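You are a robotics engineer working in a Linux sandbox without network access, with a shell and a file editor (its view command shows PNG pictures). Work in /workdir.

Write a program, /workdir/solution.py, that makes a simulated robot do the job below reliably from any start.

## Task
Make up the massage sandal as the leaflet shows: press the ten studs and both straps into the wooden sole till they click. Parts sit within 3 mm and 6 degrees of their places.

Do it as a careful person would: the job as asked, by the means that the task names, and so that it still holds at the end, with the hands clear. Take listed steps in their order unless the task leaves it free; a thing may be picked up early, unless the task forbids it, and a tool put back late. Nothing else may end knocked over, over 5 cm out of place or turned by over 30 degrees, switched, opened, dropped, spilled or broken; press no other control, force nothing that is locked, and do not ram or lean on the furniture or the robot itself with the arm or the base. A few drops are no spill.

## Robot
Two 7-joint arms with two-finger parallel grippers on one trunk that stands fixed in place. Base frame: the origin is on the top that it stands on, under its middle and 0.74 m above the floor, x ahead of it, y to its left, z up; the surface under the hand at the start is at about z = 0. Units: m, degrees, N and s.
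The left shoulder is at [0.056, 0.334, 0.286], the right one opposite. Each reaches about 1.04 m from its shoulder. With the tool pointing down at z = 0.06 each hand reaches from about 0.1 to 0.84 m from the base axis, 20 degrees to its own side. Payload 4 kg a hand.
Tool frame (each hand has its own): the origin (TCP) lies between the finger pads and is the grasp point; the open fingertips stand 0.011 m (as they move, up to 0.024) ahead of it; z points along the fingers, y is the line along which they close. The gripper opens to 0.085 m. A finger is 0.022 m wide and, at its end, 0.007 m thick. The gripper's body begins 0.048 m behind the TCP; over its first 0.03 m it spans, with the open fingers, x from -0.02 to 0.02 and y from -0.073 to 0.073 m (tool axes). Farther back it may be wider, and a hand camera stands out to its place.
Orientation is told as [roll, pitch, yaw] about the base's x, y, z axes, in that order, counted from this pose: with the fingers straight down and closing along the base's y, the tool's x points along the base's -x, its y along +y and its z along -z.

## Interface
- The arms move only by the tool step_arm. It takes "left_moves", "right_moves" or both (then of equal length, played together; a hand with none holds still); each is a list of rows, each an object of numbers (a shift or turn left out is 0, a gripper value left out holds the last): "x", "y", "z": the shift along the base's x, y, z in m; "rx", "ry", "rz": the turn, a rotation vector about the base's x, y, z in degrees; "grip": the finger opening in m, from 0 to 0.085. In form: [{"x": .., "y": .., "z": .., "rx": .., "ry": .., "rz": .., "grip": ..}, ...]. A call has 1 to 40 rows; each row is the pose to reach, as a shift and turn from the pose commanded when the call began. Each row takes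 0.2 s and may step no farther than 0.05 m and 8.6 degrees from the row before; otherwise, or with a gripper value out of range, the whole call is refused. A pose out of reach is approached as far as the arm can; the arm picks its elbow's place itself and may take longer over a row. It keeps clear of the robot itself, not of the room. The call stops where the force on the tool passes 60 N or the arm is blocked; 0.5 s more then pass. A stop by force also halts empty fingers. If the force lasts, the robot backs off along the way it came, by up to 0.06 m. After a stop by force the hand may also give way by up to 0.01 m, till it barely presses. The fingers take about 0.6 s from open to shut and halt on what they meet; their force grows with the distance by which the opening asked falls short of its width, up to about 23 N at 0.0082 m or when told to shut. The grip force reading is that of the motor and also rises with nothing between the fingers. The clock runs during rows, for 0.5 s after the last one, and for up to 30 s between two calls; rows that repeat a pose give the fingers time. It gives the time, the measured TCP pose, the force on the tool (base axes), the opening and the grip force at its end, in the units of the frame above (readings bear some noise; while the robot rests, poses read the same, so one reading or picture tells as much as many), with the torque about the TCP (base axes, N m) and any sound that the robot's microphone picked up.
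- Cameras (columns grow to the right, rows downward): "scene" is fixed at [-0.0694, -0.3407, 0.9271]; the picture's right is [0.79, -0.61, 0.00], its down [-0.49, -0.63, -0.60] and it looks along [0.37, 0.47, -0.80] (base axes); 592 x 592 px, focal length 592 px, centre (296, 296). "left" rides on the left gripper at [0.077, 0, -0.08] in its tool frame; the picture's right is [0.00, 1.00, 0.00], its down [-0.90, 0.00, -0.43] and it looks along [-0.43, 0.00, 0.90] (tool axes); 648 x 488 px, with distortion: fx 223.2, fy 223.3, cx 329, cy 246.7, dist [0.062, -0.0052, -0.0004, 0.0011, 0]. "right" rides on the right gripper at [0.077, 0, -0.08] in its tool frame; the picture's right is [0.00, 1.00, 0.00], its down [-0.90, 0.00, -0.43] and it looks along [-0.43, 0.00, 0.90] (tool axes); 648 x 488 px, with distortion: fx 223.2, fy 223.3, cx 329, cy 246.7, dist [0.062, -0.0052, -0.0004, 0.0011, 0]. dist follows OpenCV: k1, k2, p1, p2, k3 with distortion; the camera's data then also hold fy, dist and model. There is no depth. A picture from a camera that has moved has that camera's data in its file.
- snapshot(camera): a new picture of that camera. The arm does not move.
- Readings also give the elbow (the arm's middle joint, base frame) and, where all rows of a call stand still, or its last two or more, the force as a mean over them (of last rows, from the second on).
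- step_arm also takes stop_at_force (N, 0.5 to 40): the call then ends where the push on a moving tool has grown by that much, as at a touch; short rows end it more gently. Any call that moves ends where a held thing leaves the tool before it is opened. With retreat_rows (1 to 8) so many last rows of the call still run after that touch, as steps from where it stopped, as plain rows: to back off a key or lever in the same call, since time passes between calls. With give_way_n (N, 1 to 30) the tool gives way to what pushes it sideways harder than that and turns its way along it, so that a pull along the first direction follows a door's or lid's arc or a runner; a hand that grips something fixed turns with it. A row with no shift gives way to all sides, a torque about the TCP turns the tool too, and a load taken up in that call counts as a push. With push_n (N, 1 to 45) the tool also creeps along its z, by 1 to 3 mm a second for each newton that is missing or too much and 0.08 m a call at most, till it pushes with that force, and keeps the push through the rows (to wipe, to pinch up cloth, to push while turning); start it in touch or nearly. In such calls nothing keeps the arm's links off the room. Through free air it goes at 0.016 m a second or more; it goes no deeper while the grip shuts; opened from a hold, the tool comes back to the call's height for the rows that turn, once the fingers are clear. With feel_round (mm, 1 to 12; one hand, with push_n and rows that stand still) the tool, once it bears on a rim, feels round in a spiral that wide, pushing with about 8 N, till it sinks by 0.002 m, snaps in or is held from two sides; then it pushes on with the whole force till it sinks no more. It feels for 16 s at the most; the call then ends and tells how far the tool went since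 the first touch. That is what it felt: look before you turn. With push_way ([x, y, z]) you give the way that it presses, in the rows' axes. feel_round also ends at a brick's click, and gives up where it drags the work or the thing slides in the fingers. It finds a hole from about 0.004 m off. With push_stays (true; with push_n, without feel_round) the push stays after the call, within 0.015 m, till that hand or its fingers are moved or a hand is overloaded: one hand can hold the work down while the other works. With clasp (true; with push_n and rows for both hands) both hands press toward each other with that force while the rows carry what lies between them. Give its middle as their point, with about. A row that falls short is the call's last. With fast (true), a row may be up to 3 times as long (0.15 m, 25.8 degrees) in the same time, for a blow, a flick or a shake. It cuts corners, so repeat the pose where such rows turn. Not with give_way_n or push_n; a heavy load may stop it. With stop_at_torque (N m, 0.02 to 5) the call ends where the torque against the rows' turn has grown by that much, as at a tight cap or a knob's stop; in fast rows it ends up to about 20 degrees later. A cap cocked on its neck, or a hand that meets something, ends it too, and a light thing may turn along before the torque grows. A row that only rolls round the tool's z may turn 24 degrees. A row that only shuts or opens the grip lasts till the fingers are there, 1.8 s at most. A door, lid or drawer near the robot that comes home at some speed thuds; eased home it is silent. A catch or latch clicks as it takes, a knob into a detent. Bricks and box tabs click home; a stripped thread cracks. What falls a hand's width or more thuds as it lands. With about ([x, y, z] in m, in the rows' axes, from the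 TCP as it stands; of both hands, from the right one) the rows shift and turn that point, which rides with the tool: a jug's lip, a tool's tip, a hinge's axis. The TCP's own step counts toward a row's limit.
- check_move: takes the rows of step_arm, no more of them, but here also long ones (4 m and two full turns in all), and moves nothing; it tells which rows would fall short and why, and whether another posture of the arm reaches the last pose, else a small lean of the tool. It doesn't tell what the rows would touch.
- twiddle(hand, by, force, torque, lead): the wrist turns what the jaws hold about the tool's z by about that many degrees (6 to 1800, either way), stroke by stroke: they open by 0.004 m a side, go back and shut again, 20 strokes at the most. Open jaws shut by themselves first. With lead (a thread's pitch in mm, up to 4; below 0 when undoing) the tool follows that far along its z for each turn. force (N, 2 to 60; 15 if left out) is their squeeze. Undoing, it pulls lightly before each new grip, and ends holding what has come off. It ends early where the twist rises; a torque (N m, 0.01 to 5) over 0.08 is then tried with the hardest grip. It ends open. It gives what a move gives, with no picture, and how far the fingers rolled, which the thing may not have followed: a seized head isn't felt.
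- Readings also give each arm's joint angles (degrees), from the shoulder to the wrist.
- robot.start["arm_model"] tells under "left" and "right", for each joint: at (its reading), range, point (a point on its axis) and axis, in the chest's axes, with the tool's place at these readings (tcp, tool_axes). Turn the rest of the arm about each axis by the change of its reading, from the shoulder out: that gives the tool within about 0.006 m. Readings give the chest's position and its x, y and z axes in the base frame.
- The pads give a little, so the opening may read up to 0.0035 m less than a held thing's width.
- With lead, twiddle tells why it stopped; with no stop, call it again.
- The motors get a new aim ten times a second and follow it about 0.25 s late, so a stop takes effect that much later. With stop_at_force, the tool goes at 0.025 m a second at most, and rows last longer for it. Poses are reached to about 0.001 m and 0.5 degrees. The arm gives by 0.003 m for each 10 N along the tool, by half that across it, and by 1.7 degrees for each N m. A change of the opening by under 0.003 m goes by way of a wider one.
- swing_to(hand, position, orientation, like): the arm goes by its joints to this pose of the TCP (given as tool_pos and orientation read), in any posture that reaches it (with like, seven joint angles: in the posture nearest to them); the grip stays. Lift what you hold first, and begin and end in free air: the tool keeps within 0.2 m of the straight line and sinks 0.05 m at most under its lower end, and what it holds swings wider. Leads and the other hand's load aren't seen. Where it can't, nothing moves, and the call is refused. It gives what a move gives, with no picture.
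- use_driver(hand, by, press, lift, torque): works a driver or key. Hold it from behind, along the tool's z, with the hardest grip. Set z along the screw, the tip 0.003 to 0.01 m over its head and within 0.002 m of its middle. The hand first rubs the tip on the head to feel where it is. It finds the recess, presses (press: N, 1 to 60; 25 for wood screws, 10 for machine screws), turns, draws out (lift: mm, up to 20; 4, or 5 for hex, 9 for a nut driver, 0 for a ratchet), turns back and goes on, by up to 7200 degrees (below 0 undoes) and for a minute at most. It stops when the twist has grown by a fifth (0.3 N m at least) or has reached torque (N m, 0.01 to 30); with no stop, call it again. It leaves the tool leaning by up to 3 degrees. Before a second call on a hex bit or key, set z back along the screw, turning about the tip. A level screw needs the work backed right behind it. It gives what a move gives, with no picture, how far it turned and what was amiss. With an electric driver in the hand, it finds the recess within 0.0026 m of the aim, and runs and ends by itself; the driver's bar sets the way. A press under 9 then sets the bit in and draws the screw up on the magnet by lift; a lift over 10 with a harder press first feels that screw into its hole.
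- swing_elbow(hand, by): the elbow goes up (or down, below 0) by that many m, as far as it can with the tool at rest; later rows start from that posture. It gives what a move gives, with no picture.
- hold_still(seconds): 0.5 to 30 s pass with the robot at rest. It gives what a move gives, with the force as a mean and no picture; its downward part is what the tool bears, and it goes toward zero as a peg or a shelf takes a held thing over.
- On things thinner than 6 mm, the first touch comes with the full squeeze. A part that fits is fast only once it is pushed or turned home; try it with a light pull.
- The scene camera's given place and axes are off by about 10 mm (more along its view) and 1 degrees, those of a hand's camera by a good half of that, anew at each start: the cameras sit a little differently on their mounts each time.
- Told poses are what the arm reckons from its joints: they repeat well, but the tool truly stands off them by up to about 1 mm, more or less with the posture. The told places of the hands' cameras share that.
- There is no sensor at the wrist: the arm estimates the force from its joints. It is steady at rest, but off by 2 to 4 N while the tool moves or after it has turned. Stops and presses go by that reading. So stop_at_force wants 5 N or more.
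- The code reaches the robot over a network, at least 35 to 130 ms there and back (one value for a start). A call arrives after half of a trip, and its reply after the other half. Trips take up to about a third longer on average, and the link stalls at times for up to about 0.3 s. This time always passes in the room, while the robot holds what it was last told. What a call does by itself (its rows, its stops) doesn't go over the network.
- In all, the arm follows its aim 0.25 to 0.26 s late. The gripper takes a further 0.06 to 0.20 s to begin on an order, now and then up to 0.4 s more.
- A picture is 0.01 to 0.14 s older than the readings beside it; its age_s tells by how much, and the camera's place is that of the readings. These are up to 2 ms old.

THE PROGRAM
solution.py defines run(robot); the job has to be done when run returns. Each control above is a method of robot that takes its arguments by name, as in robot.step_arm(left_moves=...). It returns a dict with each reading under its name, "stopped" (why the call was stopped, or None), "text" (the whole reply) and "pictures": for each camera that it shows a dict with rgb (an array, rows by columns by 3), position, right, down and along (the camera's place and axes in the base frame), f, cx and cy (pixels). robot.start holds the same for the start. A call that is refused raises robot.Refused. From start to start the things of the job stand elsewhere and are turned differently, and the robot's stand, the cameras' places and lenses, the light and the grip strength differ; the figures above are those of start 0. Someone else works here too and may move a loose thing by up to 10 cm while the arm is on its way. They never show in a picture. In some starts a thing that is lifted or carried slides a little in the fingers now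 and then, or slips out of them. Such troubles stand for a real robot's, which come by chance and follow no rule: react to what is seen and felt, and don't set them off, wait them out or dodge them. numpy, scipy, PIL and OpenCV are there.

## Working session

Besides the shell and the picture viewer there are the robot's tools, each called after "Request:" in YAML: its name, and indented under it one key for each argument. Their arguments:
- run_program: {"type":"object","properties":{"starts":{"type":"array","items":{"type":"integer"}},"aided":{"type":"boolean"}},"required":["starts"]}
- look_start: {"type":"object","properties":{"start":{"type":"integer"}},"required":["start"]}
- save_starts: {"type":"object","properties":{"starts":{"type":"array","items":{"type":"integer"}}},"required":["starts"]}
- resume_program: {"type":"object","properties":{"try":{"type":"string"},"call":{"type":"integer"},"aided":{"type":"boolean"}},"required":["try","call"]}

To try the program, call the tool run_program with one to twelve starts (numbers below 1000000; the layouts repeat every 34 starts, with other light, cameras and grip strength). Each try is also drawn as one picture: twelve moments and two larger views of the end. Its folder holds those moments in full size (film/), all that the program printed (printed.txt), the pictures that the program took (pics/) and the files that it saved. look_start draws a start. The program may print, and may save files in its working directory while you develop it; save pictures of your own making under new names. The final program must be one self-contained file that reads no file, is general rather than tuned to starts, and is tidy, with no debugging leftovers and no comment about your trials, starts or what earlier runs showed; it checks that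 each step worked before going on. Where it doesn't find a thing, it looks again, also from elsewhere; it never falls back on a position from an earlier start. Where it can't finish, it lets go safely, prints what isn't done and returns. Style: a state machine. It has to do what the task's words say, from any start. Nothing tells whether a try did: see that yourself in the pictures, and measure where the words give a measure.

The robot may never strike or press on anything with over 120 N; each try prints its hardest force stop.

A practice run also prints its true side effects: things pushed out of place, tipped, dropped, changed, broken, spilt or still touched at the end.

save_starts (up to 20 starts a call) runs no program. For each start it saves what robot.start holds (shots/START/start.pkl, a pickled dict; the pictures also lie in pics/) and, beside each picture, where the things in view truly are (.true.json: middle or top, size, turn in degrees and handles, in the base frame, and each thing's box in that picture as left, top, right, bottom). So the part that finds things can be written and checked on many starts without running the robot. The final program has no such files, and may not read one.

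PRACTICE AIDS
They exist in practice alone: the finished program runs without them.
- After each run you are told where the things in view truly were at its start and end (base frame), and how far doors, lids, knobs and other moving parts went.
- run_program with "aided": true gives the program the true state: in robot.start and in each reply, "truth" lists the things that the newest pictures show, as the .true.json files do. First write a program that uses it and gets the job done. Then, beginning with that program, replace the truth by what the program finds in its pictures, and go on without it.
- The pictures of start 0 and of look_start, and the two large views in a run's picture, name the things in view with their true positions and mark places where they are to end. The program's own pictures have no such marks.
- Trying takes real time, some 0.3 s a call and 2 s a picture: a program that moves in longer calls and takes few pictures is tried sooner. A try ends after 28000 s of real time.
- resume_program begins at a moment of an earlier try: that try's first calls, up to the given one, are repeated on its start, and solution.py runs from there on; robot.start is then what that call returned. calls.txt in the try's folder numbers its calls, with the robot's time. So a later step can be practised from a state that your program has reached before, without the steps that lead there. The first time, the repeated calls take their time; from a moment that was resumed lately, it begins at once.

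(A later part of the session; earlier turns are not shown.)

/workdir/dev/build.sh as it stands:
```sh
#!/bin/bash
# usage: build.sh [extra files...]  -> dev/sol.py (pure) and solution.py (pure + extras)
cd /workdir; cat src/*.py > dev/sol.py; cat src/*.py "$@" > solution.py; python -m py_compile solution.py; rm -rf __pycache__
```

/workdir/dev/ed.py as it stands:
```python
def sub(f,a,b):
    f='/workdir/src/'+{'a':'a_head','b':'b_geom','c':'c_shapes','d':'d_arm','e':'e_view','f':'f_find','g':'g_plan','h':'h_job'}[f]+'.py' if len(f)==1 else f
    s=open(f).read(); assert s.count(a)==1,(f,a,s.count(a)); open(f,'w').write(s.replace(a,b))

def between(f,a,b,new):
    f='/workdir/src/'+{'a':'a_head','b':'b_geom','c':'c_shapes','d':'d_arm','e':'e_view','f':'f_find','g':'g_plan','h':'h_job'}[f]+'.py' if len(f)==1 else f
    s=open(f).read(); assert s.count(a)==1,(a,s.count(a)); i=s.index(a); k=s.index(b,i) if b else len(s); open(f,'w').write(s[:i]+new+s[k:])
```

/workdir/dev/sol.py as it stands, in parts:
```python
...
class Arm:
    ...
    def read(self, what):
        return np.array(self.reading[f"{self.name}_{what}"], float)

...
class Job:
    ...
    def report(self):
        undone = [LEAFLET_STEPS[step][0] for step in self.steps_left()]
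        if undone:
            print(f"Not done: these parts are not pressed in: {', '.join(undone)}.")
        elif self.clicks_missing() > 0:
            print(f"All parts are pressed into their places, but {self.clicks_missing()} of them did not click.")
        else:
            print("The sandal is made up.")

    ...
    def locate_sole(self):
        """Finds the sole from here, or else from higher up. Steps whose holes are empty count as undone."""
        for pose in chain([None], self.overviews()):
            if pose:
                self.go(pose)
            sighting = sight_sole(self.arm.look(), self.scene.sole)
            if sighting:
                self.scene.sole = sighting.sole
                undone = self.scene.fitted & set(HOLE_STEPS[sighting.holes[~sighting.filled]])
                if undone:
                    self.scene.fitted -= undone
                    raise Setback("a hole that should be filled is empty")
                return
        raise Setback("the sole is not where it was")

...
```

View /workdir/v/a.png

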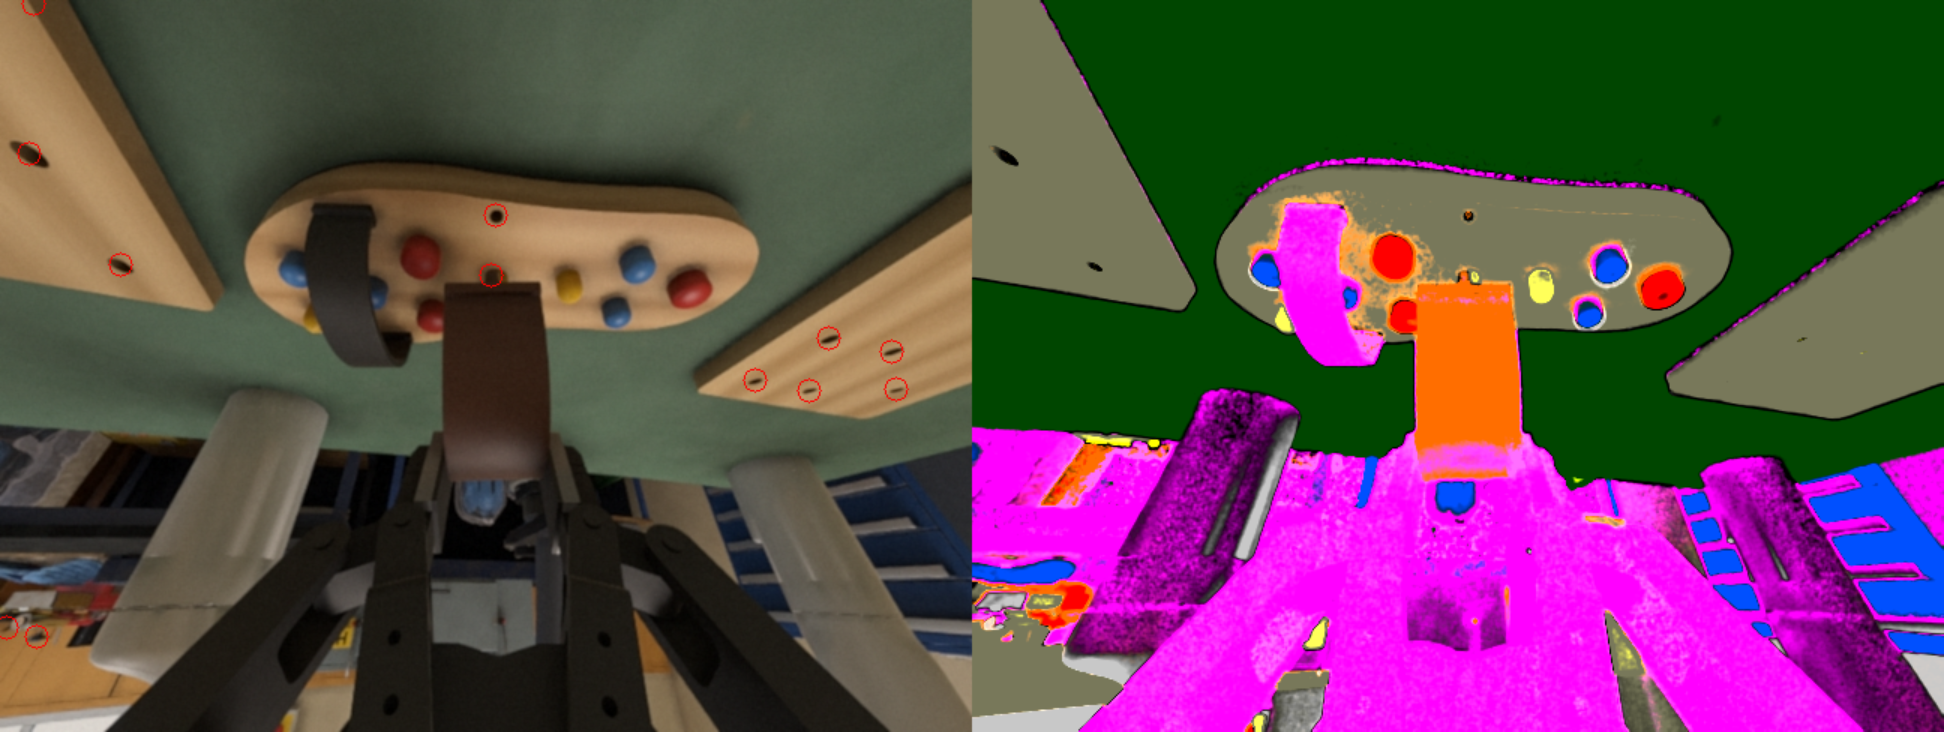

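```bash
cd /workdir; cat > /tmp/e.py <<'E'
exec(open('dev/ed.py').read())
sub('h','''        """Finds the sole from here, or else from higher up. Steps whose holes are empty count as undone."""''','''        """Finds the sole from here, or else from higher up.

        Steps whose holes are empty count as undone; not while a part is held, whose peg may look like a hole."""''')
sub('h','''                if undone:
                    self.scene.fitted -= undone''','''                if undone and not self.holding:
                    self.scene.fitted -= undone''')
E
python /tmp/e.py; dev/build.sh; python dev/lint.py; dev/build.sh dev/logger.py
```

```text
never loaded []
undefined set()
longest [(119, 1386), (119, 1535), (119, 1648), (120, 784), (120, 902), (120, 1369), (120, 1530), (120, 1566)] 0
```

Request:
run_program:
  starts: [135,171,172,173,174,175,176,177,178,179,180,181]

```text
start 135: the program ran to its end; ended at 689 s after 330 calls; force stops 0; side effects: none; picture: runs/042_start135/film.png
truly, at the start (base frame, m): wooden sole middle [0.322, 0.184, 0.014], turned -96.0 degrees; red massage stud middle [0.211, 0.204, 0.012], turned 162.0 degrees; blue massage stud middle [0.183, 0.163, 0.012], turned -136.0 degrees; blue massage stud middle [0.226, 0.045, 0.012], turned -76.0 degrees; yellow massage stud middle [0.431, 0.296, 0.014], turned 95.0 degrees; yellow massage stud middle [0.447, 0.05, 0.014], turned -166.0 degrees; red massage stud middle [0.192, 0.522, 0.012], turned 147.0 degrees; red massage stud middle [0.157, 0.31, 0.012], turned 58.0 degrees; blue massage stud middle [0.195, -0.047, 0.012], turned -24.0 degrees; yellow massage stud middle [0.399, 0.057, 0.007], turned 0.0 degrees; blue massage stud middle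 [0.437, 0.356, 0.012], turned 63.0 degrees; brown instep strap middle [0.478, 0.461, 0.035], turned -113.0 degrees; black toe strap middle [0.437, -0.045, 0.028], turned 1.0 degrees; sandal parts board middle [0.323, 0.455, 0.009], turned -90.0 degrees; sandal parts board middle [0.323, -0.095, 0.009], turned -90.0 degrees; sandal leaflet middle [0.617, 0.194, 0.133], turned -85.0 degrees
truly, at the end (base frame, m): wooden sole middle [0.322, 0.184, 0.014], turned -96.0 degrees; red massage stud middle [0.296, 0.148, 0.03], turned -122.0 degrees; blue massage stud middle [0.345, 0.254, 0.03], turned -16.0 degrees; yellow massage stud middle [0.321, 0.224, 0.032], turned -17.0 degrees; yellow massage stud middle [0.331, 0.075, 0.032], turned -124.0 degrees; red massage stud middle [0.338, 0.144, 0.03], turned 124.0 degrees; red massage stud middle [0.332, 0.289, 0.03], turned 54.0 degrees; blue massage stud middle [0.312, 0.257, 0.03], turned 5.0 degrees; yellow massage stud middle [0.317, 0.184, 0.032], turned 56.0 degrees; blue massage stud middle [0.297, 0.084, 0.03], turned 104.0 degrees; brown instep strap middle [0.317, 0.184, 0.053], turned -96.0 degrees; black toe strap middle [0.316, 0.115, 0.046], turned 84.0 degrees; cream tray middle [0.183, 0.935, 0.018], turned -90.0 degrees; sandal parts board middle [0.323, 0.455, 0.009], turned -90.0 degrees
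688 The sandal is made up.
rss 248 MB cpu 58

start 171: the program ran to its end; ended at 763 s after 358 calls; force stops 0; side effects: none; picture: runs/042_start171/film.png
truly, at the start (base frame, m): wooden sole middle [0.313, 0.165, 0.014], turned -91.0 degrees; red massage stud middle [0.132, 0.229, 0.012], turned -142.0 degrees; blue massage stud middle [0.195, 0.087, 0.012], turned 21.0 degrees; blue massage stud middle [0.419, -0.061, 0.019], turned -73.0 degrees; yellow massage stud middle [0.2, 0.405, 0.014], turned 116.0 degrees; yellow massage stud middle [0.464, -0.1, 0.014], turned 23.0 degrees; red massage stud middle [0.458, 0.267, 0.012], turned -90.0 degrees; red massage stud middle [0.145, 0.468, 0.012], turned 27.0 degrees; blue massage stud middle [0.396, 0.201, 0.012], turned 93.0 degrees; yellow massage stud middle [0.436, 0.21, 0.014], turned 58.0 degrees; blue massage stud middle [0.421, 0.285, 0.012], turned 18.0 degrees; brown instep strap middle [0.299, 0.627, 0.035], turned 167.0 degrees; black toe strap middle [0.323, -0.153, 0.036], turned -90.0 degrees; sandal leaflet middle [0.608, 0.25, 0.133], turned -87.0 degrees; sandal parts board middle [0.323, -0.095, 0.009], turned -90.0 degrees; sandal parts board middle [0.323, 0.455, 0.009], turned -90.0 degrees
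truly, at the end (base frame, m): wooden sole middle [0.313, 0.165, 0.014], turned -91.0 degrees; red massage stud middle [0.314, 0.271, 0.03], turned -108.0 degrees; blue massage stud middle [0.33, 0.237, 0.03], turned 179.0 degrees; blue massage stud middle [0.296, 0.237, 0.03], turned -45.0 degrees; yellow massage stud middle [0.309, 0.205, 0.032], turned -15.0 degrees; yellow massage stud middle [0.308, 0.165, 0.032], turned 26.0 degrees; red massage stud middle [0.333, 0.127, 0.03], turned -10.0 degrees; red massage stud middle [0.291, 0.127, 0.03], turned -29.0 degrees; yellow massage stud middle [0.332, 0.058, 0.032], turned 161.0 degrees; blue massage stud middle [0.298, 0.063, 0.03], turned 56.0 degrees; brown instep strap middle [0.308, 0.165, 0.053], turned 90.0 degrees; black toe strap middle [0.314, 0.096, 0.046], turned -90.0 degrees; cream tray middle [0.183, 0.935, 0.018], turned -90.0 degrees; sandal parts board middle [0.323, 0.455, 0.009], turned -90.0 degrees
456 INSPECT: the yellow part is not where it was seen
762 The sandal is made up.
rss 243 MB cpu 76

start 172: the program ran to its end; ended at 660 s after 293 calls; force stops 0; side effects: none; picture: runs/042_start172/film.png
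truly, at the start (base frame, m): wooden sole middle [0.318, 0.188, 0.014], turned -91.0 degrees; red massage stud middle [0.48, -0.188, 0.012], turned -178.0 degrees; blue massage stud middle [0.212, 0.299, 0.012], turned -53.0 degrees; blue massage stud middle [0.432, 0.101, 0.012], turned -109.0 degrees; yellow massage stud middle [0.207, 0.354, 0.014], turned -155.0 degrees; yellow massage stud middle [0.334, -0.202, 0.014], turned -45.0 degrees; red massage stud middle [0.226, 0.135, 0.012], turned -152.0 degrees; red massage stud middle [0.476, 0.417, 0.012], turned 102.0 degrees; blue massage stud middle [0.292, -0.203, 0.012], turned 83.0 degrees; yellow massage stud middle [0.21, 0.054, 0.014], turned 158.0 degrees; blue massage stud middle [0.272, 0.624, 0.012], turned -88.0 degrees; brown instep strap middle [0.141, 0.456, 0.035], turned 105.0 degrees; black toe strap middle [0.198, -0.179, 0.028], turned 167.0 degrees; sandal leaflet middle [0.604, 0.143, 0.133], turned -85.0 degrees; sandal parts board middle [0.34, -0.079, 0.009], turned -85.0 degrees; sandal parts board middle [0.323, 0.455, 0.009], turned -90.0 degrees
truly, at the end (base frame, m): wooden sole middle [0.317, 0.188, 0.014], turned -91.0 degrees; red massage stud middle [0.336, 0.15, 0.03], turned 128.0 degrees; blue massage stud middle [0.3, 0.261, 0.03], turned 73.0 degrees; blue massage stud middle [0.316, 0.119, 0.03], turned -44.0 degrees; yellow massage stud middle [0.335, 0.081, 0.032], turned -108.0 degrees; red massage stud middle [0.318, 0.294, 0.03], turned -158.0 degrees; red massage stud middle [0.294, 0.151, 0.03], turned 68.0 degrees; blue massage stud middle [0.334, 0.26, 0.03], turned 89.0 degrees; yellow massage stud middle [0.312, 0.188, 0.032], turned -129.0 degrees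; blue massage stud middle [0.301, 0.087, 0.03], turned -114.0 degrees; brown instep strap middle [0.312, 0.188, 0.053], turned 89.0 degrees; black toe strap middle [0.316, 0.119, 0.046], turned -91.0 degrees; cream tray middle [0.183, 0.935, 0.018], turned -90.0 degrees; sandal parts board middle [0.323, 0.455, 0.009], turned -90.0 degrees
660 The sandal is made up.
rss 214 MB cpu 58

start 173: the program ran to its end; ended at 1105 s after 478 calls; force stops 0; side effects: none; picture: runs/042_start173/film.png
truly, at the start (base frame, m): wooden sole middle [0.268, 0.13, 0.014], turned -90.0 degrees; red massage stud middle [0.379, 0.091, 0.012], turned 122.0 degrees; blue massage stud middle [0.384, 0.151, 0.012], turned 6.0 degrees; blue massage stud middle [0.346, -0.276, 0.012], turned -26.0 degrees; yellow massage stud middle [0.226, 0.524, 0.014], turned 52.0 degrees; yellow massage stud middle [0.308, -0.245, 0.007], turned 176.0 degrees; red massage stud middle [0.406, 0.424, 0.012], turned 153.0 degrees; red massage stud middle [0.131, 0.092, 0.012], turned -127.0 degrees; blue massage stud middle [0.177, 0.052, 0.012], turned -99.0 degrees; yellow massage stud middle [0.185, -0.268, 0.014], turned 110.0 degrees; blue massage stud middle [0.362, 0.261, 0.012], turned 158.0 degrees; brown instep strap middle [0.127, 0.197, 0.035], turned -86.0 degrees; black toe strap middle [0.275, -0.186, 0.036], turned -94.0 degrees; sandal leaflet middle [0.521, 0.138, 0.133], turned -94.0 degrees; upturned shoe middle [0.428, -0.38, 0.08], turned -90.0 degrees; sandal parts board middle [0.279, -0.128, 0.009], turned -94.0 degrees
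truly, at the end (base frame, m): wooden sole middle [0.298, 0.132, 0.014], turned -89.0 degrees; red massage stud middle [0.276, 0.093, 0.03], turned -87.0 degrees; blue massage stud middle [0.313, 0.204, 0.03], turned 39.0 degrees; yellow massage stud middle [0.292, 0.172, 0.032], turned -153.0 degrees; yellow massage stud middle [0.319, 0.025, 0.032], turned -119.0 degrees; red massage stud middle [0.318, 0.094, 0.03], turned 3.0 degrees; red massage stud middle [0.295, 0.238, 0.03], turned -21.0 degrees; blue massage stud middle [0.285, 0.03, 0.03], turned -136.0 degrees; blue massage stud middle [0.279, 0.203, 0.03], turned 177.0 degrees; brown instep strap middle [0.293, 0.132, 0.053], turned -89.0 degrees; black toe strap middle [0.3, 0.063, 0.046], turned -89.0 degrees
297 CARRY: the left arm did not get through: stopped in row 9 (left hand): the held thing left the tool; the comma
1105 The sandal is made up.
rss 245 MB cpu 126

start 174: the program ran to its end; ended at 1020 s after 457 calls; force stops 0; side effects: none; picture: runs/042_start174/film.png
truly, at the start (base frame, m): wooden sole middle [0.279, 0.149, 0.014], turned -94.0 degrees; red massage stud middle [0.439, -0.279, 0.012], turned 44.0 degrees; blue massage stud middle [0.179, 0.081, 0.012], turned 73.0 degrees; blue massage stud middle [0.174, -0.089, 0.012], turned 80.0 degrees; yellow massage stud middle [0.347, 0.541, 0.014], turned -94.0 degrees; yellow massage stud middle [0.143, -0.019, 0.014], turned -107.0 degrees; red massage stud middle [0.198, 0.522, 0.012], turned 54.0 degrees; red massage stud middle [0.161, 0.234, 0.012], turned 178.0 degrees; blue massage stud middle [0.111, -0.104, 0.012], turned 86.0 degrees; yellow massage stud middle [0.103, -0.007, 0.014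], turned -159.0 degrees; blue massage stud middle [0.135, 0.052, 0.012], turned 122.0 degrees; black toe strap middle [0.135, -0.236, 0.028], turned -164.0 degrees; upturned shoe middle [0.428, -0.38, 0.08], turned -90.0 degrees; sandal parts board middle [0.273, 0.405, 0.009], turned -90.0 degrees; sandal parts board middle [0.273, -0.145, 0.009], turned -90.0 degrees; sandal leaflet middle [0.551, 0.083, 0.133], turned -85.0 degrees
truly, at the end (base frame, m): wooden sole middle [0.279, 0.15, 0.014], turned -94.0 degrees; red massage stud middle [0.297, 0.111, 0.03], turned -27.0 degrees; blue massage stud middle [0.266, 0.223, 0.03], turned 123.0 degrees; yellow massage stud middle [0.274, 0.151, 0.032], turned 146.0 degrees; yellow massage stud middle [0.292, 0.042, 0.032], turned 70.0 degrees; red massage stud middle [0.255, 0.114, 0.03], turned 21.0 degrees; red massage stud middle [0.286, 0.256, 0.03], turned 166.0 degrees; blue massage stud middle [0.3, 0.221, 0.03], turned 47.0 degrees; yellow massage stud middle [0.277, 0.191, 0.032], turned 115.0 degrees; blue massage stud middle [0.258, 0.05, 0.03], turned 159.0 degrees; brown instep strap middle [0.274, 0.151, 0.053], turned -94.0 degrees; black toe strap middle [0.276, 0.081, 0.046], turned -94.0 degrees
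1019 The sandal is made up.
rss 241 MB cpu 109

start 175: the program ran to its end; ended at 834 s after 369 calls; force stops 0; side effects: none; picture: runs/042_start175/film.png
truly, at the start (base frame, m): wooden sole middle [0.343, 0.174, 0.014], turned -115.0 degrees; red massage stud middle [0.24, -0.235, 0.012], turned 149.0 degrees; blue massage stud middle [0.203, 0.055, 0.012], turned -91.0 degrees; blue massage stud middle [0.209, -0.123, 0.012], turned -61.0 degrees; yellow massage stud middle [0.427, 0.469, 0.014], turned -69.0 degrees; yellow massage stud middle [0.137, 0.1, 0.014], turned 103.0 degrees; red massage stud middle [0.469, 0.562, 0.012], turned -67.0 degrees; red massage stud middle [0.456, 0.387, 0.012], turned -139.0 degrees; blue massage stud middle [0.204, -0.026, 0.012], turned 85.0 degrees; yellow massage stud middle [0.443, -0.211, 0.014], turned -8.0 degrees; blue massage stud middle [0.317, 0.602, 0.012], turned 120.0 degrees; brown instep strap middle [0.178, 0.398, 0.035], turned -36.0 degrees; black toe strap middle [0.461, -0.128, 0.031], turned 81.0 degrees; sandal leaflet middle [0.593, 0.182, 0.133], turned -91.0 degrees; sandal parts board middle [0.323, -0.095, 0.009], turned -90.0 degrees; sandal parts board middle [0.323, 0.455, 0.009], turned -90.0 degrees
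truly, at the end (base frame, m): wooden sole middle [0.344, 0.175, 0.014], turned -115.0 degrees; red massage stud middle [0.346, 0.132, 0.03], turned -110.0 degrees; blue massage stud middle [0.389, 0.233, 0.03], turned 179.0 degrees; blue massage stud middle [0.289, 0.088, 0.03], turned -148.0 degrees; yellow massage stud middle [0.34, 0.177, 0.032], turned -174.0 degrees; yellow massage stud middle [0.356, 0.213, 0.032], turned -10.0 degrees; red massage stud middle [0.308, 0.149, 0.03], turned -101.0 degrees; red massage stud middle [0.388, 0.271, 0.03], turned 124.0 degrees; yellow massage stud middle [0.318, 0.069, 0.032], turned 67.0 degrees; blue massage stud middle [0.358, 0.248, 0.03], turned 56.0 degrees; brown instep strap middle [0.34, 0.177, 0.053], turned -114.0 degrees; black toe strap middle [0.316, 0.112, 0.046], turned -115.0 degrees; sandal parts board middle [0.323, 0.455, 0.009], turned -90.0 degrees
388 APPROACH: the blue part is no longer where it was
834 The sandal is made up.
rss 245 MB cpu 78

start 176: the program ran to its end; ended at 658 s after 299 calls; force stops 0; side effects: none; picture: runs/042_start176/film.png
truly, at the start (base frame, m): wooden sole middle [0.335, 0.199, 0.014], turned -93.0 degrees; red massage stud middle [0.189, -0.079, 0.012], turned -102.0 degrees; blue massage stud middle [0.43, 0.319, 0.012], turned 77.0 degrees; blue massage stud middle [0.431, -0.021, 0.012], turned 149.0 degrees; yellow massage stud middle [0.181, 0.161, 0.014], turned -68.0 degrees; yellow massage stud middle [0.249, 0.231, 0.014], turned 115.0 degrees; red massage stud middle [0.206, 0.239, 0.012], turned 33.0 degrees; red massage stud middle [0.214, 0.61, 0.012], turned -93.0 degrees; blue massage stud middle [0.428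, 0.067, 0.012], turned 115.0 degrees; yellow massage stud middle [0.25, 0.196, 0.014], turned -150.0 degrees; blue massage stud middle [0.429, 0.357, 0.012], turned -130.0 degrees; brown instep strap middle [0.384, 0.629, 0.035], turned -162.0 degrees; black toe strap middle [0.398, -0.195, 0.028], turned -78.0 degrees; sandal leaflet middle [0.593, 0.247, 0.133], turned -98.0 degrees; sandal parts board middle [0.323, -0.095, 0.009], turned -90.0 degrees; upturned shoe middle [0.478, -0.33, 0.08], turned -90.0 degrees
truly, at the end (base frame, m): wooden sole middle [0.314, 0.154, 0.014], turned -91.0 degrees; red massage stud middle [0.291, 0.117, 0.03], turned -100.0 degrees; blue massage stud middle [0.298, 0.227, 0.03], turned -93.0 degrees; blue massage stud middle [0.298, 0.053, 0.03], turned -163.0 degrees; yellow massage stud middle [0.332, 0.047, 0.032], turned -91.0 degrees; red massage stud middle [0.316, 0.26, 0.03], turned -137.0 degrees; red massage stud middle [0.333, 0.116, 0.03], turned -98.0 degrees; blue massage stud middle [0.313, 0.085, 0.03], turned -2.0 degrees; yellow massage stud middle [0.309, 0.155, 0.032], turned 119.0 degrees; blue massage stud middle [0.332, 0.226, 0.03], turned -139.0 degrees; brown instep strap middle [0.309, 0.155, 0.053], turned 88.0 degrees; black toe strap middle [0.313, 0.085, 0.046], turned -91.0 degrees; cream tray middle [0.183, 0.935, 0.018], turned -90.0 degrees; sandal parts board middle [0.323, 0.455, 0.009], turned -90.0 degrees
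658 The sandal is made up.
rss 214 MB cpu 54

start 177: the program ran to its end; ended at 628 s after 297 calls; force stops 0; side effects: none; picture: runs/042_start177/film.png
truly, at the start (base frame, m): wooden sole middle [0.363, 0.197, 0.014], turned -102.0 degrees; red massage stud middle [0.288, 0.017, 0.012], turned 2.0 degrees; blue massage stud middle [0.235, 0.32, 0.012], turned 120.0 degrees; blue massage stud middle [0.181, -0.087, 0.012], turned -26.0 degrees; yellow massage stud middle [0.166, 0.467, 0.014], turned -57.0 degrees; yellow massage stud middle [0.21, 0.042, 0.014], turned -103.0 degrees; red massage stud middle [0.221, 0.463, 0.012], turned -133.0 degrees; red massage stud middle [0.423, 0.548, 0.012], turned 8.0 degrees; blue massage stud middle [0.458, 0.01, 0.012], turned 107.0 degrees; yellow massage stud middle [0.285, -0.266, 0.014], turned 64.0 degrees; blue massage stud middle [0.251, 0.069, 0.012], turned 53.0 degrees; brown instep strap middle [0.169, 0.381, 0.035], turned 81.0 degrees; black toe strap middle [0.469, -0.167, 0.028], turned 29.0 degrees; sandal parts board middle [0.323, -0.095, 0.009], turned -90.0 degrees; upturned shoe middle [0.478, -0.33, 0.08], turned -90.0 degrees; sandal leaflet middle [0.601, 0.223, 0.133], turned -88.0 degrees
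truly, at the end (base frame, m): wooden sole middle [0.363, 0.196, 0.014], turned -102.0 degrees; red massage stud middle [0.333, 0.164, 0.03], turned 45.0 degrees; blue massage stud middle [0.393, 0.263, 0.03], turned 52.0 degrees; yellow massage stud middle [0.358, 0.197, 0.032], turned 173.0 degrees; yellow massage stud middle [0.36, 0.088, 0.032], turned 90.0 degrees; red massage stud middle [0.384, 0.3, 0.03], turned 126.0 degrees; red massage stud middle [0.374, 0.155, 0.03], turned -10.0 degrees; blue massage stud middle [0.328, 0.1, 0.03], turned 163.0 degrees; yellow massage stud middle [0.366, 0.237, 0.032], turned 137.0 degrees; blue massage stud middle [0.36, 0.271, 0.03], turned 96.0 degrees; brown instep strap middle [0.358, 0.197, 0.053], turned 77.0 degrees; black toe strap middle [0.349, 0.129, 0.046], turned 78.0 degrees; cream tray middle [0.183, 0.935, 0.018], turned -90.0 degrees; sandal parts board middle [0.322, 0.454, 0.009], turned -90.0 degrees
627 The sandal is made up.
rss 216 MB cpu 53

start 178: the program ran to its end; ended at 928 s after 406 calls; force stops 0; side effects: none; picture: runs/042_start178/film.png
truly, at the start (base frame, m): wooden sole middle [0.318, 0.18, 0.014], turned -90.0 degrees; red massage stud middle [0.199, 0.222, 0.012], turned 168.0 degrees; blue massage stud middle [0.399, 0.295, 0.012], turned 41.0 degrees; blue massage stud middle [0.13, -0.041, 0.012], turned -9.0 degrees; yellow massage stud middle [0.44, 0.396, 0.014], turned 17.0 degrees; yellow massage stud middle [0.171, -0.225, 0.014], turned -17.0 degrees; red massage stud middle [0.421, 0.2, 0.012], turned -73.0 degrees; blue massage stud middle [0.236, 0.173, 0.012], turned 85.0 degrees; yellow massage stud middle [0.193, 0.01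, 0.014], turned -55.0 degrees; blue massage stud middle [0.461, 0.521, 0.012], turned 171.0 degrees; brown instep strap middle [0.173, 0.338, 0.035], turned -54.0 degrees; black toe strap middle [0.16, -0.117, 0.028], turned -153.0 degrees; sandal parts board middle [0.324, -0.088, 0.009], turned -96.0 degrees; sandal leaflet middle [0.597, 0.196, 0.133], turned -92.0 degrees; sandal parts board middle [0.323, 0.455, 0.009], turned -90.0 degrees; upturned shoe middle [0.478, -0.33, 0.08], turned -90.0 degrees
truly, at the end (base frame, m): wooden sole middle [0.316, 0.179, 0.014], turned -90.0 degrees; red massage stud middle [0.294, 0.141, 0.03], turned 6.0 degrees; blue massage stud middle [0.299, 0.251, 0.03], turned -100.0 degrees; blue massage stud middle [0.302, 0.077, 0.03], turned -58.0 degrees; yellow massage stud middle [0.311, 0.179, 0.032], turned -93.0 degrees; yellow massage stud middle [0.336, 0.072, 0.032], turned 0.0 degrees; red massage stud middle [0.316, 0.285, 0.03], turned -21.0 degrees; red massage stud middle [0.336, 0.141, 0.03], turned -33.0 degrees; blue massage stud middle [0.333, 0.251, 0.03], turned -116.0 degrees; yellow massage stud middle [0.312, 0.219, 0.032], turned -99.0 degrees; brown instep strap middle [0.311, 0.179, 0.053], turned -91.0 degrees; black toe strap middle [0.317, 0.11, 0.046], turned -90.0 degrees; sandal parts board middle [0.323, 0.455, 0.009], turned -90.0 degrees
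377 CARRY: the right arm did not get through: stopped in row 19 (right hand): the held thing left the tool; the co
928 The sandal is made up.
rss 247 MB cpu 88

start 179: the program ran to its end; ended at 649 s after 296 calls; force stops 0; side effects: none; picture: runs/042_start179/film.png
truly, at the start (base frame, m): wooden sole middle [0.318, 0.18, 0.014], turned -90.0 degrees; red massage stud middle [0.224, 0.085, 0.012], turned 83.0 degrees; blue massage stud middle [0.214, 0.511, 0.012], turned 124.0 degrees; blue massage stud middle [0.172, 0.247, 0.012], turned -80.0 degrees; yellow massage stud middle [0.409, 0.261, 0.014], turned -50.0 degrees; yellow massage stud middle [0.224, 0.21, 0.014], turned 48.0 degrees; red massage stud middle [0.424, 0.407, 0.02], turned 50.0 degrees; red massage stud middle [0.38, 0.6, 0.012], turned 118.0 degrees; blue massage stud middle [0.421, 0.178, 0.012], turned 119.0 degrees; yellow massage stud middle [0.188, -0.194, 0.014], turned 45.0 degrees; blue massage stud middle [0.453, 0.245, 0.012], turned -82.0 degrees; brown instep strap middle [0.146, 0.381, 0.035], turned 178.0 degrees; black toe strap middle [0.167, -0.109, 0.028], turned 131.0 degrees; sandal parts board middle [0.334, 0.458, 0.009], turned -94.0 degrees; sandal parts board middle [0.344, -0.077, 0.009], turned -85.0 degrees; sandal leaflet middle [0.603, 0.219, 0.133], turned -96.0 degrees
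truly, at the end (base frame, m): wooden sole middle [0.317, 0.18, 0.014], turned -91.0 degrees; red massage stud middle [0.317, 0.286, 0.03], turned 123.0 degrees; blue massage stud middle [0.317, 0.111, 0.03], turned -178.0 degrees; blue massage stud middle [0.334, 0.252, 0.03], turned -105.0 degrees; yellow massage stud middle [0.336, 0.073, 0.032], turned -59.0 degrees; yellow massage stud middle [0.312, 0.22, 0.032], turned -115.0 degrees; red massage stud middle [0.295, 0.142, 0.03], turned 34.0 degrees; red massage stud middle [0.337, 0.142, 0.03], turned 109.0 degrees; blue massage stud middle [0.3, 0.252, 0.03], turned -25.0 degrees; yellow massage stud middle [0.312, 0.18, 0.032], turned 2.0 degrees; blue massage stud middle [0.302, 0.078, 0.03], turned -76.0 degrees; brown instep strap middle [0.312, 0.18, 0.053], turned 89.0 degrees; black toe strap middle [0.317, 0.111, 0.046], turned -90.0 degrees; sandal parts board middle [0.333, 0.458, 0.009], turned -94.0 degrees
649 The sandal is made up.
rss 217 MB cpu 57

start 180: the program ran to its end; ended at 864 s after 400 calls; force stops 0; side effects: none; picture: runs/042_start180/film.png
truly, at the start (base frame, m): wooden sole middle [0.253, 0.098, 0.014], turned -5.0 degrees; red massage stud middle [0.114, -0.128, 0.012], turned -129.0 degrees; blue massage stud middle [0.267, -0.006, 0.012], turned 42.0 degrees; yellow massage stud middle [0.075, 0.154, 0.014], turned -170.0 degrees; yellow massage stud middle [0.392, 0.006, 0.014], turned 124.0 degrees; red massage stud middle [0.186, 0.541, 0.012], turned 111.0 degrees; red massage stud middle [0.4, 0.279, 0.012], turned -82.0 degrees; blue massage stud middle [0.388, 0.221, 0.012], turned 125.0 degrees; yellow massage stud middle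 [0.411, -0.27, 0.014], turned -95.0 degrees; blue massage stud middle [0.357, 0.538, 0.012], turned 65.0 degrees; brown instep strap middle [0.216, 0.25, 0.035], turned -140.0 degrees; black toe strap middle [0.176, -0.248, 0.028], turned -159.0 degrees; sandal leaflet middle [0.539, 0.045, 0.133], turned -94.0 degrees; upturned shoe middle [0.428, -0.38, 0.08], turned -90.0 degrees; sandal parts board middle [0.273, -0.133, 0.009], turned -91.0 degrees; sandal parts board middle [0.273, 0.405, 0.009], turned -90.0 degrees
truly, at the end (base frame, m): wooden sole middle [0.253, 0.098, 0.014], turned -5.0 degrees; red massage stud middle [0.293, 0.114, 0.03], turned 115.0 degrees; blue massage stud middle [0.322, 0.092, 0.03], turned -117.0 degrees; blue massage stud middle [0.183, 0.12, 0.03], turned 108.0 degrees; yellow massage stud middle [0.213, 0.096, 0.032], turned -177.0 degrees; yellow massage stud middle [0.361, 0.108, 0.032], turned -76.0 degrees; red massage stud middle [0.147, 0.107, 0.03], turned 25.0 degrees; red massage stud middle [0.289, 0.072, 0.03], turned -157.0 degrees; blue massage stud middle [0.18, 0.086, 0.03], turned 36.0 degrees; yellow massage stud middle [0.253, 0.093, 0.032], turned 166.0 degrees; blue massage stud middle [0.353, 0.074, 0.03], turned -155.0 degrees; brown instep strap middle [0.253, 0.093, 0.053], turned -5.0 degrees; black toe strap middle [0.322, 0.092, 0.046], turned -6.0 degrees; cream tray middle [0.133, 0.885, 0.018], turned -90.0 degrees
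864 The sandal is made up.
rss 240 MB cpu 86

start 181: the program ran to its end; ended at 692 s after 294 calls; force stops 0; side effects: none; picture: runs/042_start181/film.png
truly, at the start (base frame, m): wooden sole middle [0.268, 0.13, 0.014], turned -90.0 degrees; red massage stud middle [0.125, -0.118, 0.009], turned -89.0 degrees; blue massage stud middle [0.135, 0.089, 0.012], turned 43.0 degrees; blue massage stud middle [0.254, -0.327, 0.012], turned 100.0 degrees; yellow massage stud middle [0.17, 0.249, 0.014], turned -78.0 degrees; yellow massage stud middle [0.347, 0.051, 0.014], turned -77.0 degrees; red massage stud middle [0.096, 0.132, 0.012], turned -12.0 degrees; red massage stud middle [0.351, 0.097, 0.012], turned -143.0 degrees; blue massage stud middle [0.129, 0.03, 0.012], turned 155.0 degrees; yellow massage stud middle [0.392, 0.201, 0.014], turned 132.0 degrees; blue massage stud middle [0.373, 0.274, 0.012], turned 176.0 degrees; brown instep strap middle [0.405, 0.4, 0.035], turned -4.0 degrees; black toe strap middle [0.178, -0.048, 0.028], turned -83.0 degrees; sandal leaflet middle [0.519, 0.047, 0.133], turned -89.0 degrees; sandal parts board middle [0.282, -0.159, 0.009], turned -86.0 degrees; upturned shoe middle [0.428, -0.38, 0.08], turned -90.0 degrees
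truly, at the end (base frame, m): wooden sole middle [0.268, 0.13, 0.014], turned -90.0 degrees; red massage stud middle [0.288, 0.092, 0.03], turned 49.0 degrees; blue massage stud middle [0.284, 0.202, 0.03], turned -46.0 degrees; yellow massage stud middle [0.263, 0.17, 0.032], turned -107.0 degrees; yellow massage stud middle [0.288, 0.023, 0.032], turned -51.0 degrees; red massage stud middle [0.267, 0.236, 0.03], turned 55.0 degrees; red massage stud middle [0.246, 0.092, 0.03], turned -168.0 degrees; blue massage stud middle [0.25, 0.202, 0.03], turned 3.0 degrees; yellow massage stud middle [0.263, 0.13, 0.032], turned 46.0 degrees; blue massage stud middle [0.254, 0.028, 0.03], turned -92.0 degrees; brown instep strap middle [0.263, 0.13, 0.053], turned -90.0 degrees; black toe strap middle [0.269, 0.061, 0.046], turned -89.0 degrees
692 The sandal is made up.
rss 214 MB cpu 60
```

```bash
cd /workdir; cat dev/dig.py; python dev/dig.py 042; grep "changed area" runs/042*/log.txt; for s in 173 176; do echo $s; grep -E "   sole [0-9]+ \(" runs/042_start$s/log.txt | awk '{print $1,$4,$5,$6}' | tr '\n' ';' | cut -c1-1500; echo; done
```

```text
import sys,re,glob,numpy as np
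for d in sorted(glob.glob('/workdir/runs/%s_*'%sys.argv[1]),key=lambda d:int(d.split('start')[1])):
    L=open(d+'/log.txt').read().split('\n'); print('---',d.split('/')[-1]); st=''; part=''; plans=[]; held=[]; seat=[]; lik=[]
    for l in L:
        l=re.sub(' +',' ',l).strip(); t=l.split(' ')[0]
        if ' == ' in l:
            st=l.split()[2]
            if st=='press': print(' ',l)
        if ' part ' in l and st=='inspect' and '!!!' not in l: m=re.search(r'part (\w+) .*?tilt (\d+)',l); part=m.group(1)[:3]+('' if m.group(2)=='0' else '/t'+m.group(2))
        if ' plan ' in l: m=re.search(r'plan (\w)\w+ c(\d+)\.\d w(\d+)/\d+ a(\d+).*? (IN|\[)',l); plans.append('%s:%s%s'%(part,m.group(1),m.group(4))+('' if m.group(5)=='IN' else '(w%s,c%s)>'%(m.group(3),m.group(2))))
        if '!!!' in l and 'made up' not in l or 'REFUSED' in l or 'NONE' in l: print(' ',l[:150])
        m=re.search(r'F (\[.*?\])',l)
        if m and '#' in l:
            F=np.linalg.norm(eval(m.group(1))); s='it sank' not in l and re.search(r'stopped[^;\']*',l)
            if (F>9 and st not in('insert','press')) or F>30 or s: print(' ',t,st,l.split(' ')[1],'F',m.group(1),s.group(0)[:70] if s else '')
            s=re.search(r'first touch: (\[.*?\])',l)
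            if s and np.hypot(*eval(s.group(1))[:2])>0.0022: print(' ',t,'felt',s.group(1))
        if 'held, in tool' in l: m=re.search(r'(\[.*?\]) \(.*?, (\d+)\)',l); held.append((round(np.linalg.norm(eval(m.group(1))),1),int(m.group(2))))
        if 'likeness' in l: lik.append((float(l.split()[2]),st[:3]))
        if 'None' in l and ' sole ' in l and st not in ('take_stock','calibrate'): print(' ',l,st)
    print('  ',' '.join(plans)); print('   held max',np.max(held,0) if held else None,'lik',sorted(lik)[:3])
--- 042_start135
   red:l30 red:r0 red:l15 blu:r0 blu:r0 blu:l0 blu:l0 yel:l0 yel/t90:l43(w14,c17)> yel:r0 yel:r0 bla:r0 bro:l0
   held max None lik [(0.83, 'ins'), (0.84, 'ins'), (0.85, 'app')]
--- 042_start171
  456.1 !!! INSPECT: the yellow part is not where it was seen
   red:l30 red:l30 red:l0 blu:r0 blu/t11:r0 blu:l0 blu:l0 yel:l30 yel:r0 yel/t90:r43(w14,c14)> yel:r0 bla:r0 bro:l0
   held max None lik [(0.0, 'ins'), (0.0, 'ins'), (0.87, 'app')]
--- 042_start172
  580.4 felt [-0.0031, -0.0008, -0.0099]
   red:l15 red:l0 red:r0 blu:l0 blu:r0 blu:l0 blu:l0 yel:l30 yel:l0 yel:r0 bla:r15 bro:l30
   held max None lik [(0.85, 'app'), (0.87, 'ins'), (0.88, 'app')]
--- 042_start173
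  297.7 carry #121 F [0.8, 2.1, 0.1] stopped in row 9 (left hand): the held thing left the tool
  297.7 !!! CARRY: the left arm did not get through: stopped in row 9 (left hand): the held thing left the tool; the commanded pose is now the measured 
  730.8 felt [-0.0009, 0.0024, -0.0096]
   red:r0 red:l0 red:l0 blu:l0 blu:r15 blu/t90:l70(w16,c30)> blu:r0 blu:l0 blu/t90:l43(w16,c12)> blu:l0 yel:l15 yel:l15 yel/t90:l90(w14,c30)> yel/t90:l43(w14,c12)> yel:l0 bla:r0 bro:r15
   held max None lik [(0.79, 'app'), (0.79, 'ins'), (0.85, 'app')]
--- 042_start174
   red:l30 red:l15 red:r15 blu:l15 blu:r0 blu:r15 blu:l0 yel:l15 yel:l0 yel:l0 bla:l45(w8,c25)> bla/t90:l90(w5,c26)> bla/t90:l45(w8,c22)> bla/t90:l90(w5,c26)> bla/t90:l45(w8,c22)> bla:l0 bro:l50(w5,c16)> bro/t37:l15
   held max None lik [(0.73, 'app'), (0.78, 'app'), (0.78, 'ins')]
--- 042_start175
  388.3 !!! APPROACH: the blue part is no longer where it was
  670.9 felt [0.0015, 0.0034, -0.0099]
  754.3 felt [0.0048, -0.0026, -0.0049]
   red:l0 red:l0 red:l0 blu:l0 blu:l0 blu:l0 blu:l0 blu/t90:l43(w16,c20)> blu:l0 yel:l15 yel:l0 yel:r0 bla:r0 bro:l30
   held max None lik [(0.0, 'app'), (0.74, 'app'), (0.77, 'app')]
--- 042_start176
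   red:r0 red:r0 red:l0 blu:l0 blu:l0 blu:l0 blu:l0 yel:r0 yel:r0 yel:r0 bla:r0 bro:l0
   held max None lik [(0.84, 'app'), (0.85, 'app'), (0.86, 'app')]
--- 042_start177
  384.0 felt [-0.0013, -0.002, -0.0095]
   red:l15 red:l0 red:l0 blu:l15 blu:r0 blu:r0 blu:r0 yel:l0 yel:l30 yel:l0 bla:r0 bro:l30
   held max None lik [(0.87, 'app'), (0.89, 'app'), (0.89, 'ins')]
--- 042_start178
  61.0 survey #20 F [-5.5, 8.5, -2.0] 
  63.8 survey #22 F [-5.3, 7.5, -2.1] 
  92.6 calibrate #36 F [-5.9, 7.3, -2.6] 
  107.1 calibrate #40 F [-4.3, 7.7, -2.2] 
  107.9 calibrate #41 F [-4.4, 8.2, -2.5] 
  219.2 approach #79 F [-5.0, 7.2, -3.7] 
  352.9 inspect #139 F [5.4, -7.1, 2.6] 
  377.5 carry #149 F [-0.4, -1.8, 0.4] stopped in row 19 (right hand): the held thing left the tool
  377.5 !!! CARRY: the right arm did not get through: stopped in row 19 (right hand): the held thing left the tool; the commanded pose is now the measur
  400.7 survey #160 F [4.8, -8.4, 4.0] 
  404.2 survey #162 F [5.1, -7.4, 2.9] 
  755.3 inspect #340 F [6.3, -8.7, 3.5] 
  811.3 inspect #360 F [4.1, -8.5, 3.3] 
   red:l30 red:r0 red:l0 blu:r0 blu:r0 blu:l0 blu/t90:l90(w16,c30)> blu:l0 blu/t90:l43(w16,c12)> blu:l0 yel:l0 yel:l0 yel:l0 bla:l0 bro:l30
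   held max None lik [(0.87, 'app'), (0.89, 'app'), (0.89, 'app')]
--- 042_start179
  29.9 survey #7 F [-8.1, -3.0, -3.1] 
  39.6 survey #11 F [-8.9, -4.2, -3.0] 
  605.7 inspect #276 F [10.6, 3.5, 3.1] 
   red:l0 red:l0 red:l0 blu:r15 blu:l0 blu:l15 blu:l0 yel:r0 yel:l0 yel:l0 bla:l0 bro:l45
   held max None lik [(0.89, 'app'), (0.89, 'ins'), (0.9, 'app')]
--- 042_start180
  528.3 felt [-0.0006, -0.0023, -0.0099]
   red:l15 red:l0 red:r15 blu:r0 blu:l0 blu:l30 blu:l0 yel:r15 yel:r0 yel:r0 bla:l45(w8,c25)> bla/t90:l45(w8,c24)> bla/t90:l90(w5,c26)> bla/t90:l83(w5,c18)> bla/t42:l0 bro:r0
   held max None lik [(0.74, 'app'), (0.76, 'app'), (0.84, 'ins')]
--- 042_start181
   red:l15 red:l0 red/t55:r40 blu:r30 blu:r0 blu:r0 blu:l0 yel:l30 yel:r0 yel:l0 bla:r0 bro:l0
   held max None lik [(0.87, 'ins'), (0.87, 'ins'), (0.88, 'app')]
runs/042_start171/log.txt: 690.0    changed area 4
runs/042_start173/log.txt: 996.7    changed area 4
173
68.2 ([261.9, 123.7], -90.5,;74.7 ([266.5, 123.6], -90.5,;78.8 ([261.8, 132.1], -90.6,;82.9 ([270.4, 134.6], -90.5,;89.3 ([261.7, 126.8], -90.2,;103.3 ([270.3, 124.5], -90.9,;108.7 ([272.2, 131.9], -90.9,;112.8 ([264.6, 132.2], -91.0,;119.6 ([272.9, 127.3], -90.8,;119.6 ([268.2, 128.9], -90.4,;172.9 ([298.0, 131.9], -89.3,;174.8 ([298.0, 131.6], -89.2,;184.1 ([297.9, 131.8], -89.2,;226.6 ([298.3, 130.4], -89.6,;235.8 ([298.5, 130.1], -89.5,;265.1 ([298.7, 130.0], -89.5,;274.9 ([298.6, 130.0], -89.6,;359.6 ([296.5, 131.0], -89.4,;405.4 ([298.0, 131.1], -89.3,;414.3 ([297.7, 131.3], -89.4,;538.3 ([297.8, 131.3], -89.4,;547.3 ([297.6, 131.4], -89.4,;589.2 ([298.1, 130.2], -89.7,;600.2 ([297.8, 130.3], -89.8,;680.5 ([297.9, 130.2], -89.8,;690.4 ([298.1, 130.2], -89.8,;721.4 ([298.2, 130.8], -89.7,;734.8 ([298.2, 131.3], -89.7,;783.5 ([298.3, 131.2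], -89.8,;792.7 ([297.9, 130.8], -89.7,;951.0 ([297.9, 130.5], -89.7,;961.1 ([298.0, 130.5], -89.6,;1001.7 ([296.6, 131.2], -89.4,;1013.9 ([296.6, 131.1], -89.4,;1070.8 ([296.8, 131.5], -89.2,;1083.2 ([296.7, 131.1], -89.2,;1090.5 ([296.5, 131.0], -89.3,;1097.4 ([296.8, 131.5], -89.5,;

176
75.6 ([330.0, 196.4], -93.1,;82.2 ([333.6, 199.1], -92.9,;86.1 ([333.5, 199.6], -93.0,;90.0 ([334.8, 199.4], -93.0,;96.0 ([331.9, 199.0], -93.0,;110.9 ([331.3, 200.4], -92.6,;116.0 ([333.7, 195.4], -92.6,;120.0 ([337.9, 197.5], -92.5,;126.5 ([332.3, 198.5], -92.6,;126.5 ([334.9, 198.8], -93.1,;189.5 ([314.5, 153.9], -92.0,;191.7 ([314.1, 153.8], -92.0,;200.1 ([314.1, 153.8], -91.9,;219.8 ([314.0, 153.2], -92.0,;228.5 ([314.0, 153.4], -91.9,;258.0 ([314.9, 153.7], -92.1,;268.4 ([315.1, 153.6], -92.2,;286.2 ([314.4, 153.7], -92.1,;294.7 ([314.0, 153.7], -92.0,;315.2 ([314.5, 153.7], -92.1,;324.3 ([314.1, 153.6], -91.9,;351.9 ([314.5, 153.4], -91.9,;360.6 ([314.7, 153.8], -91.8,;381.9 ([314.5, 153.3], -91.8,;390.9 ([314.8, 153.2], -91.7,;428.4 ([313.5, 153.8], -91.6,;436.9 ([313.4, 154.2], -91.6,;489.0 ([313.8, 154.3], -91.5,;497.1 ([313.7, 154.4], -91.6,;548.1 ([313.5, 154.0], -91.5,;556.8 ([313.4, 153.8], -91.5,;587.2 ([312.9, 154.1], -91.5,;596.4 ([312.7, 154.2], -91.7,;632.2 ([314.1, 154.3], -91.8,;641.5 ([314.3, 154.2], -91.8,;647.8 ([314.1, 154.3], -91.8,;652.9 ([314.1, 154.2], -91.9,;
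```

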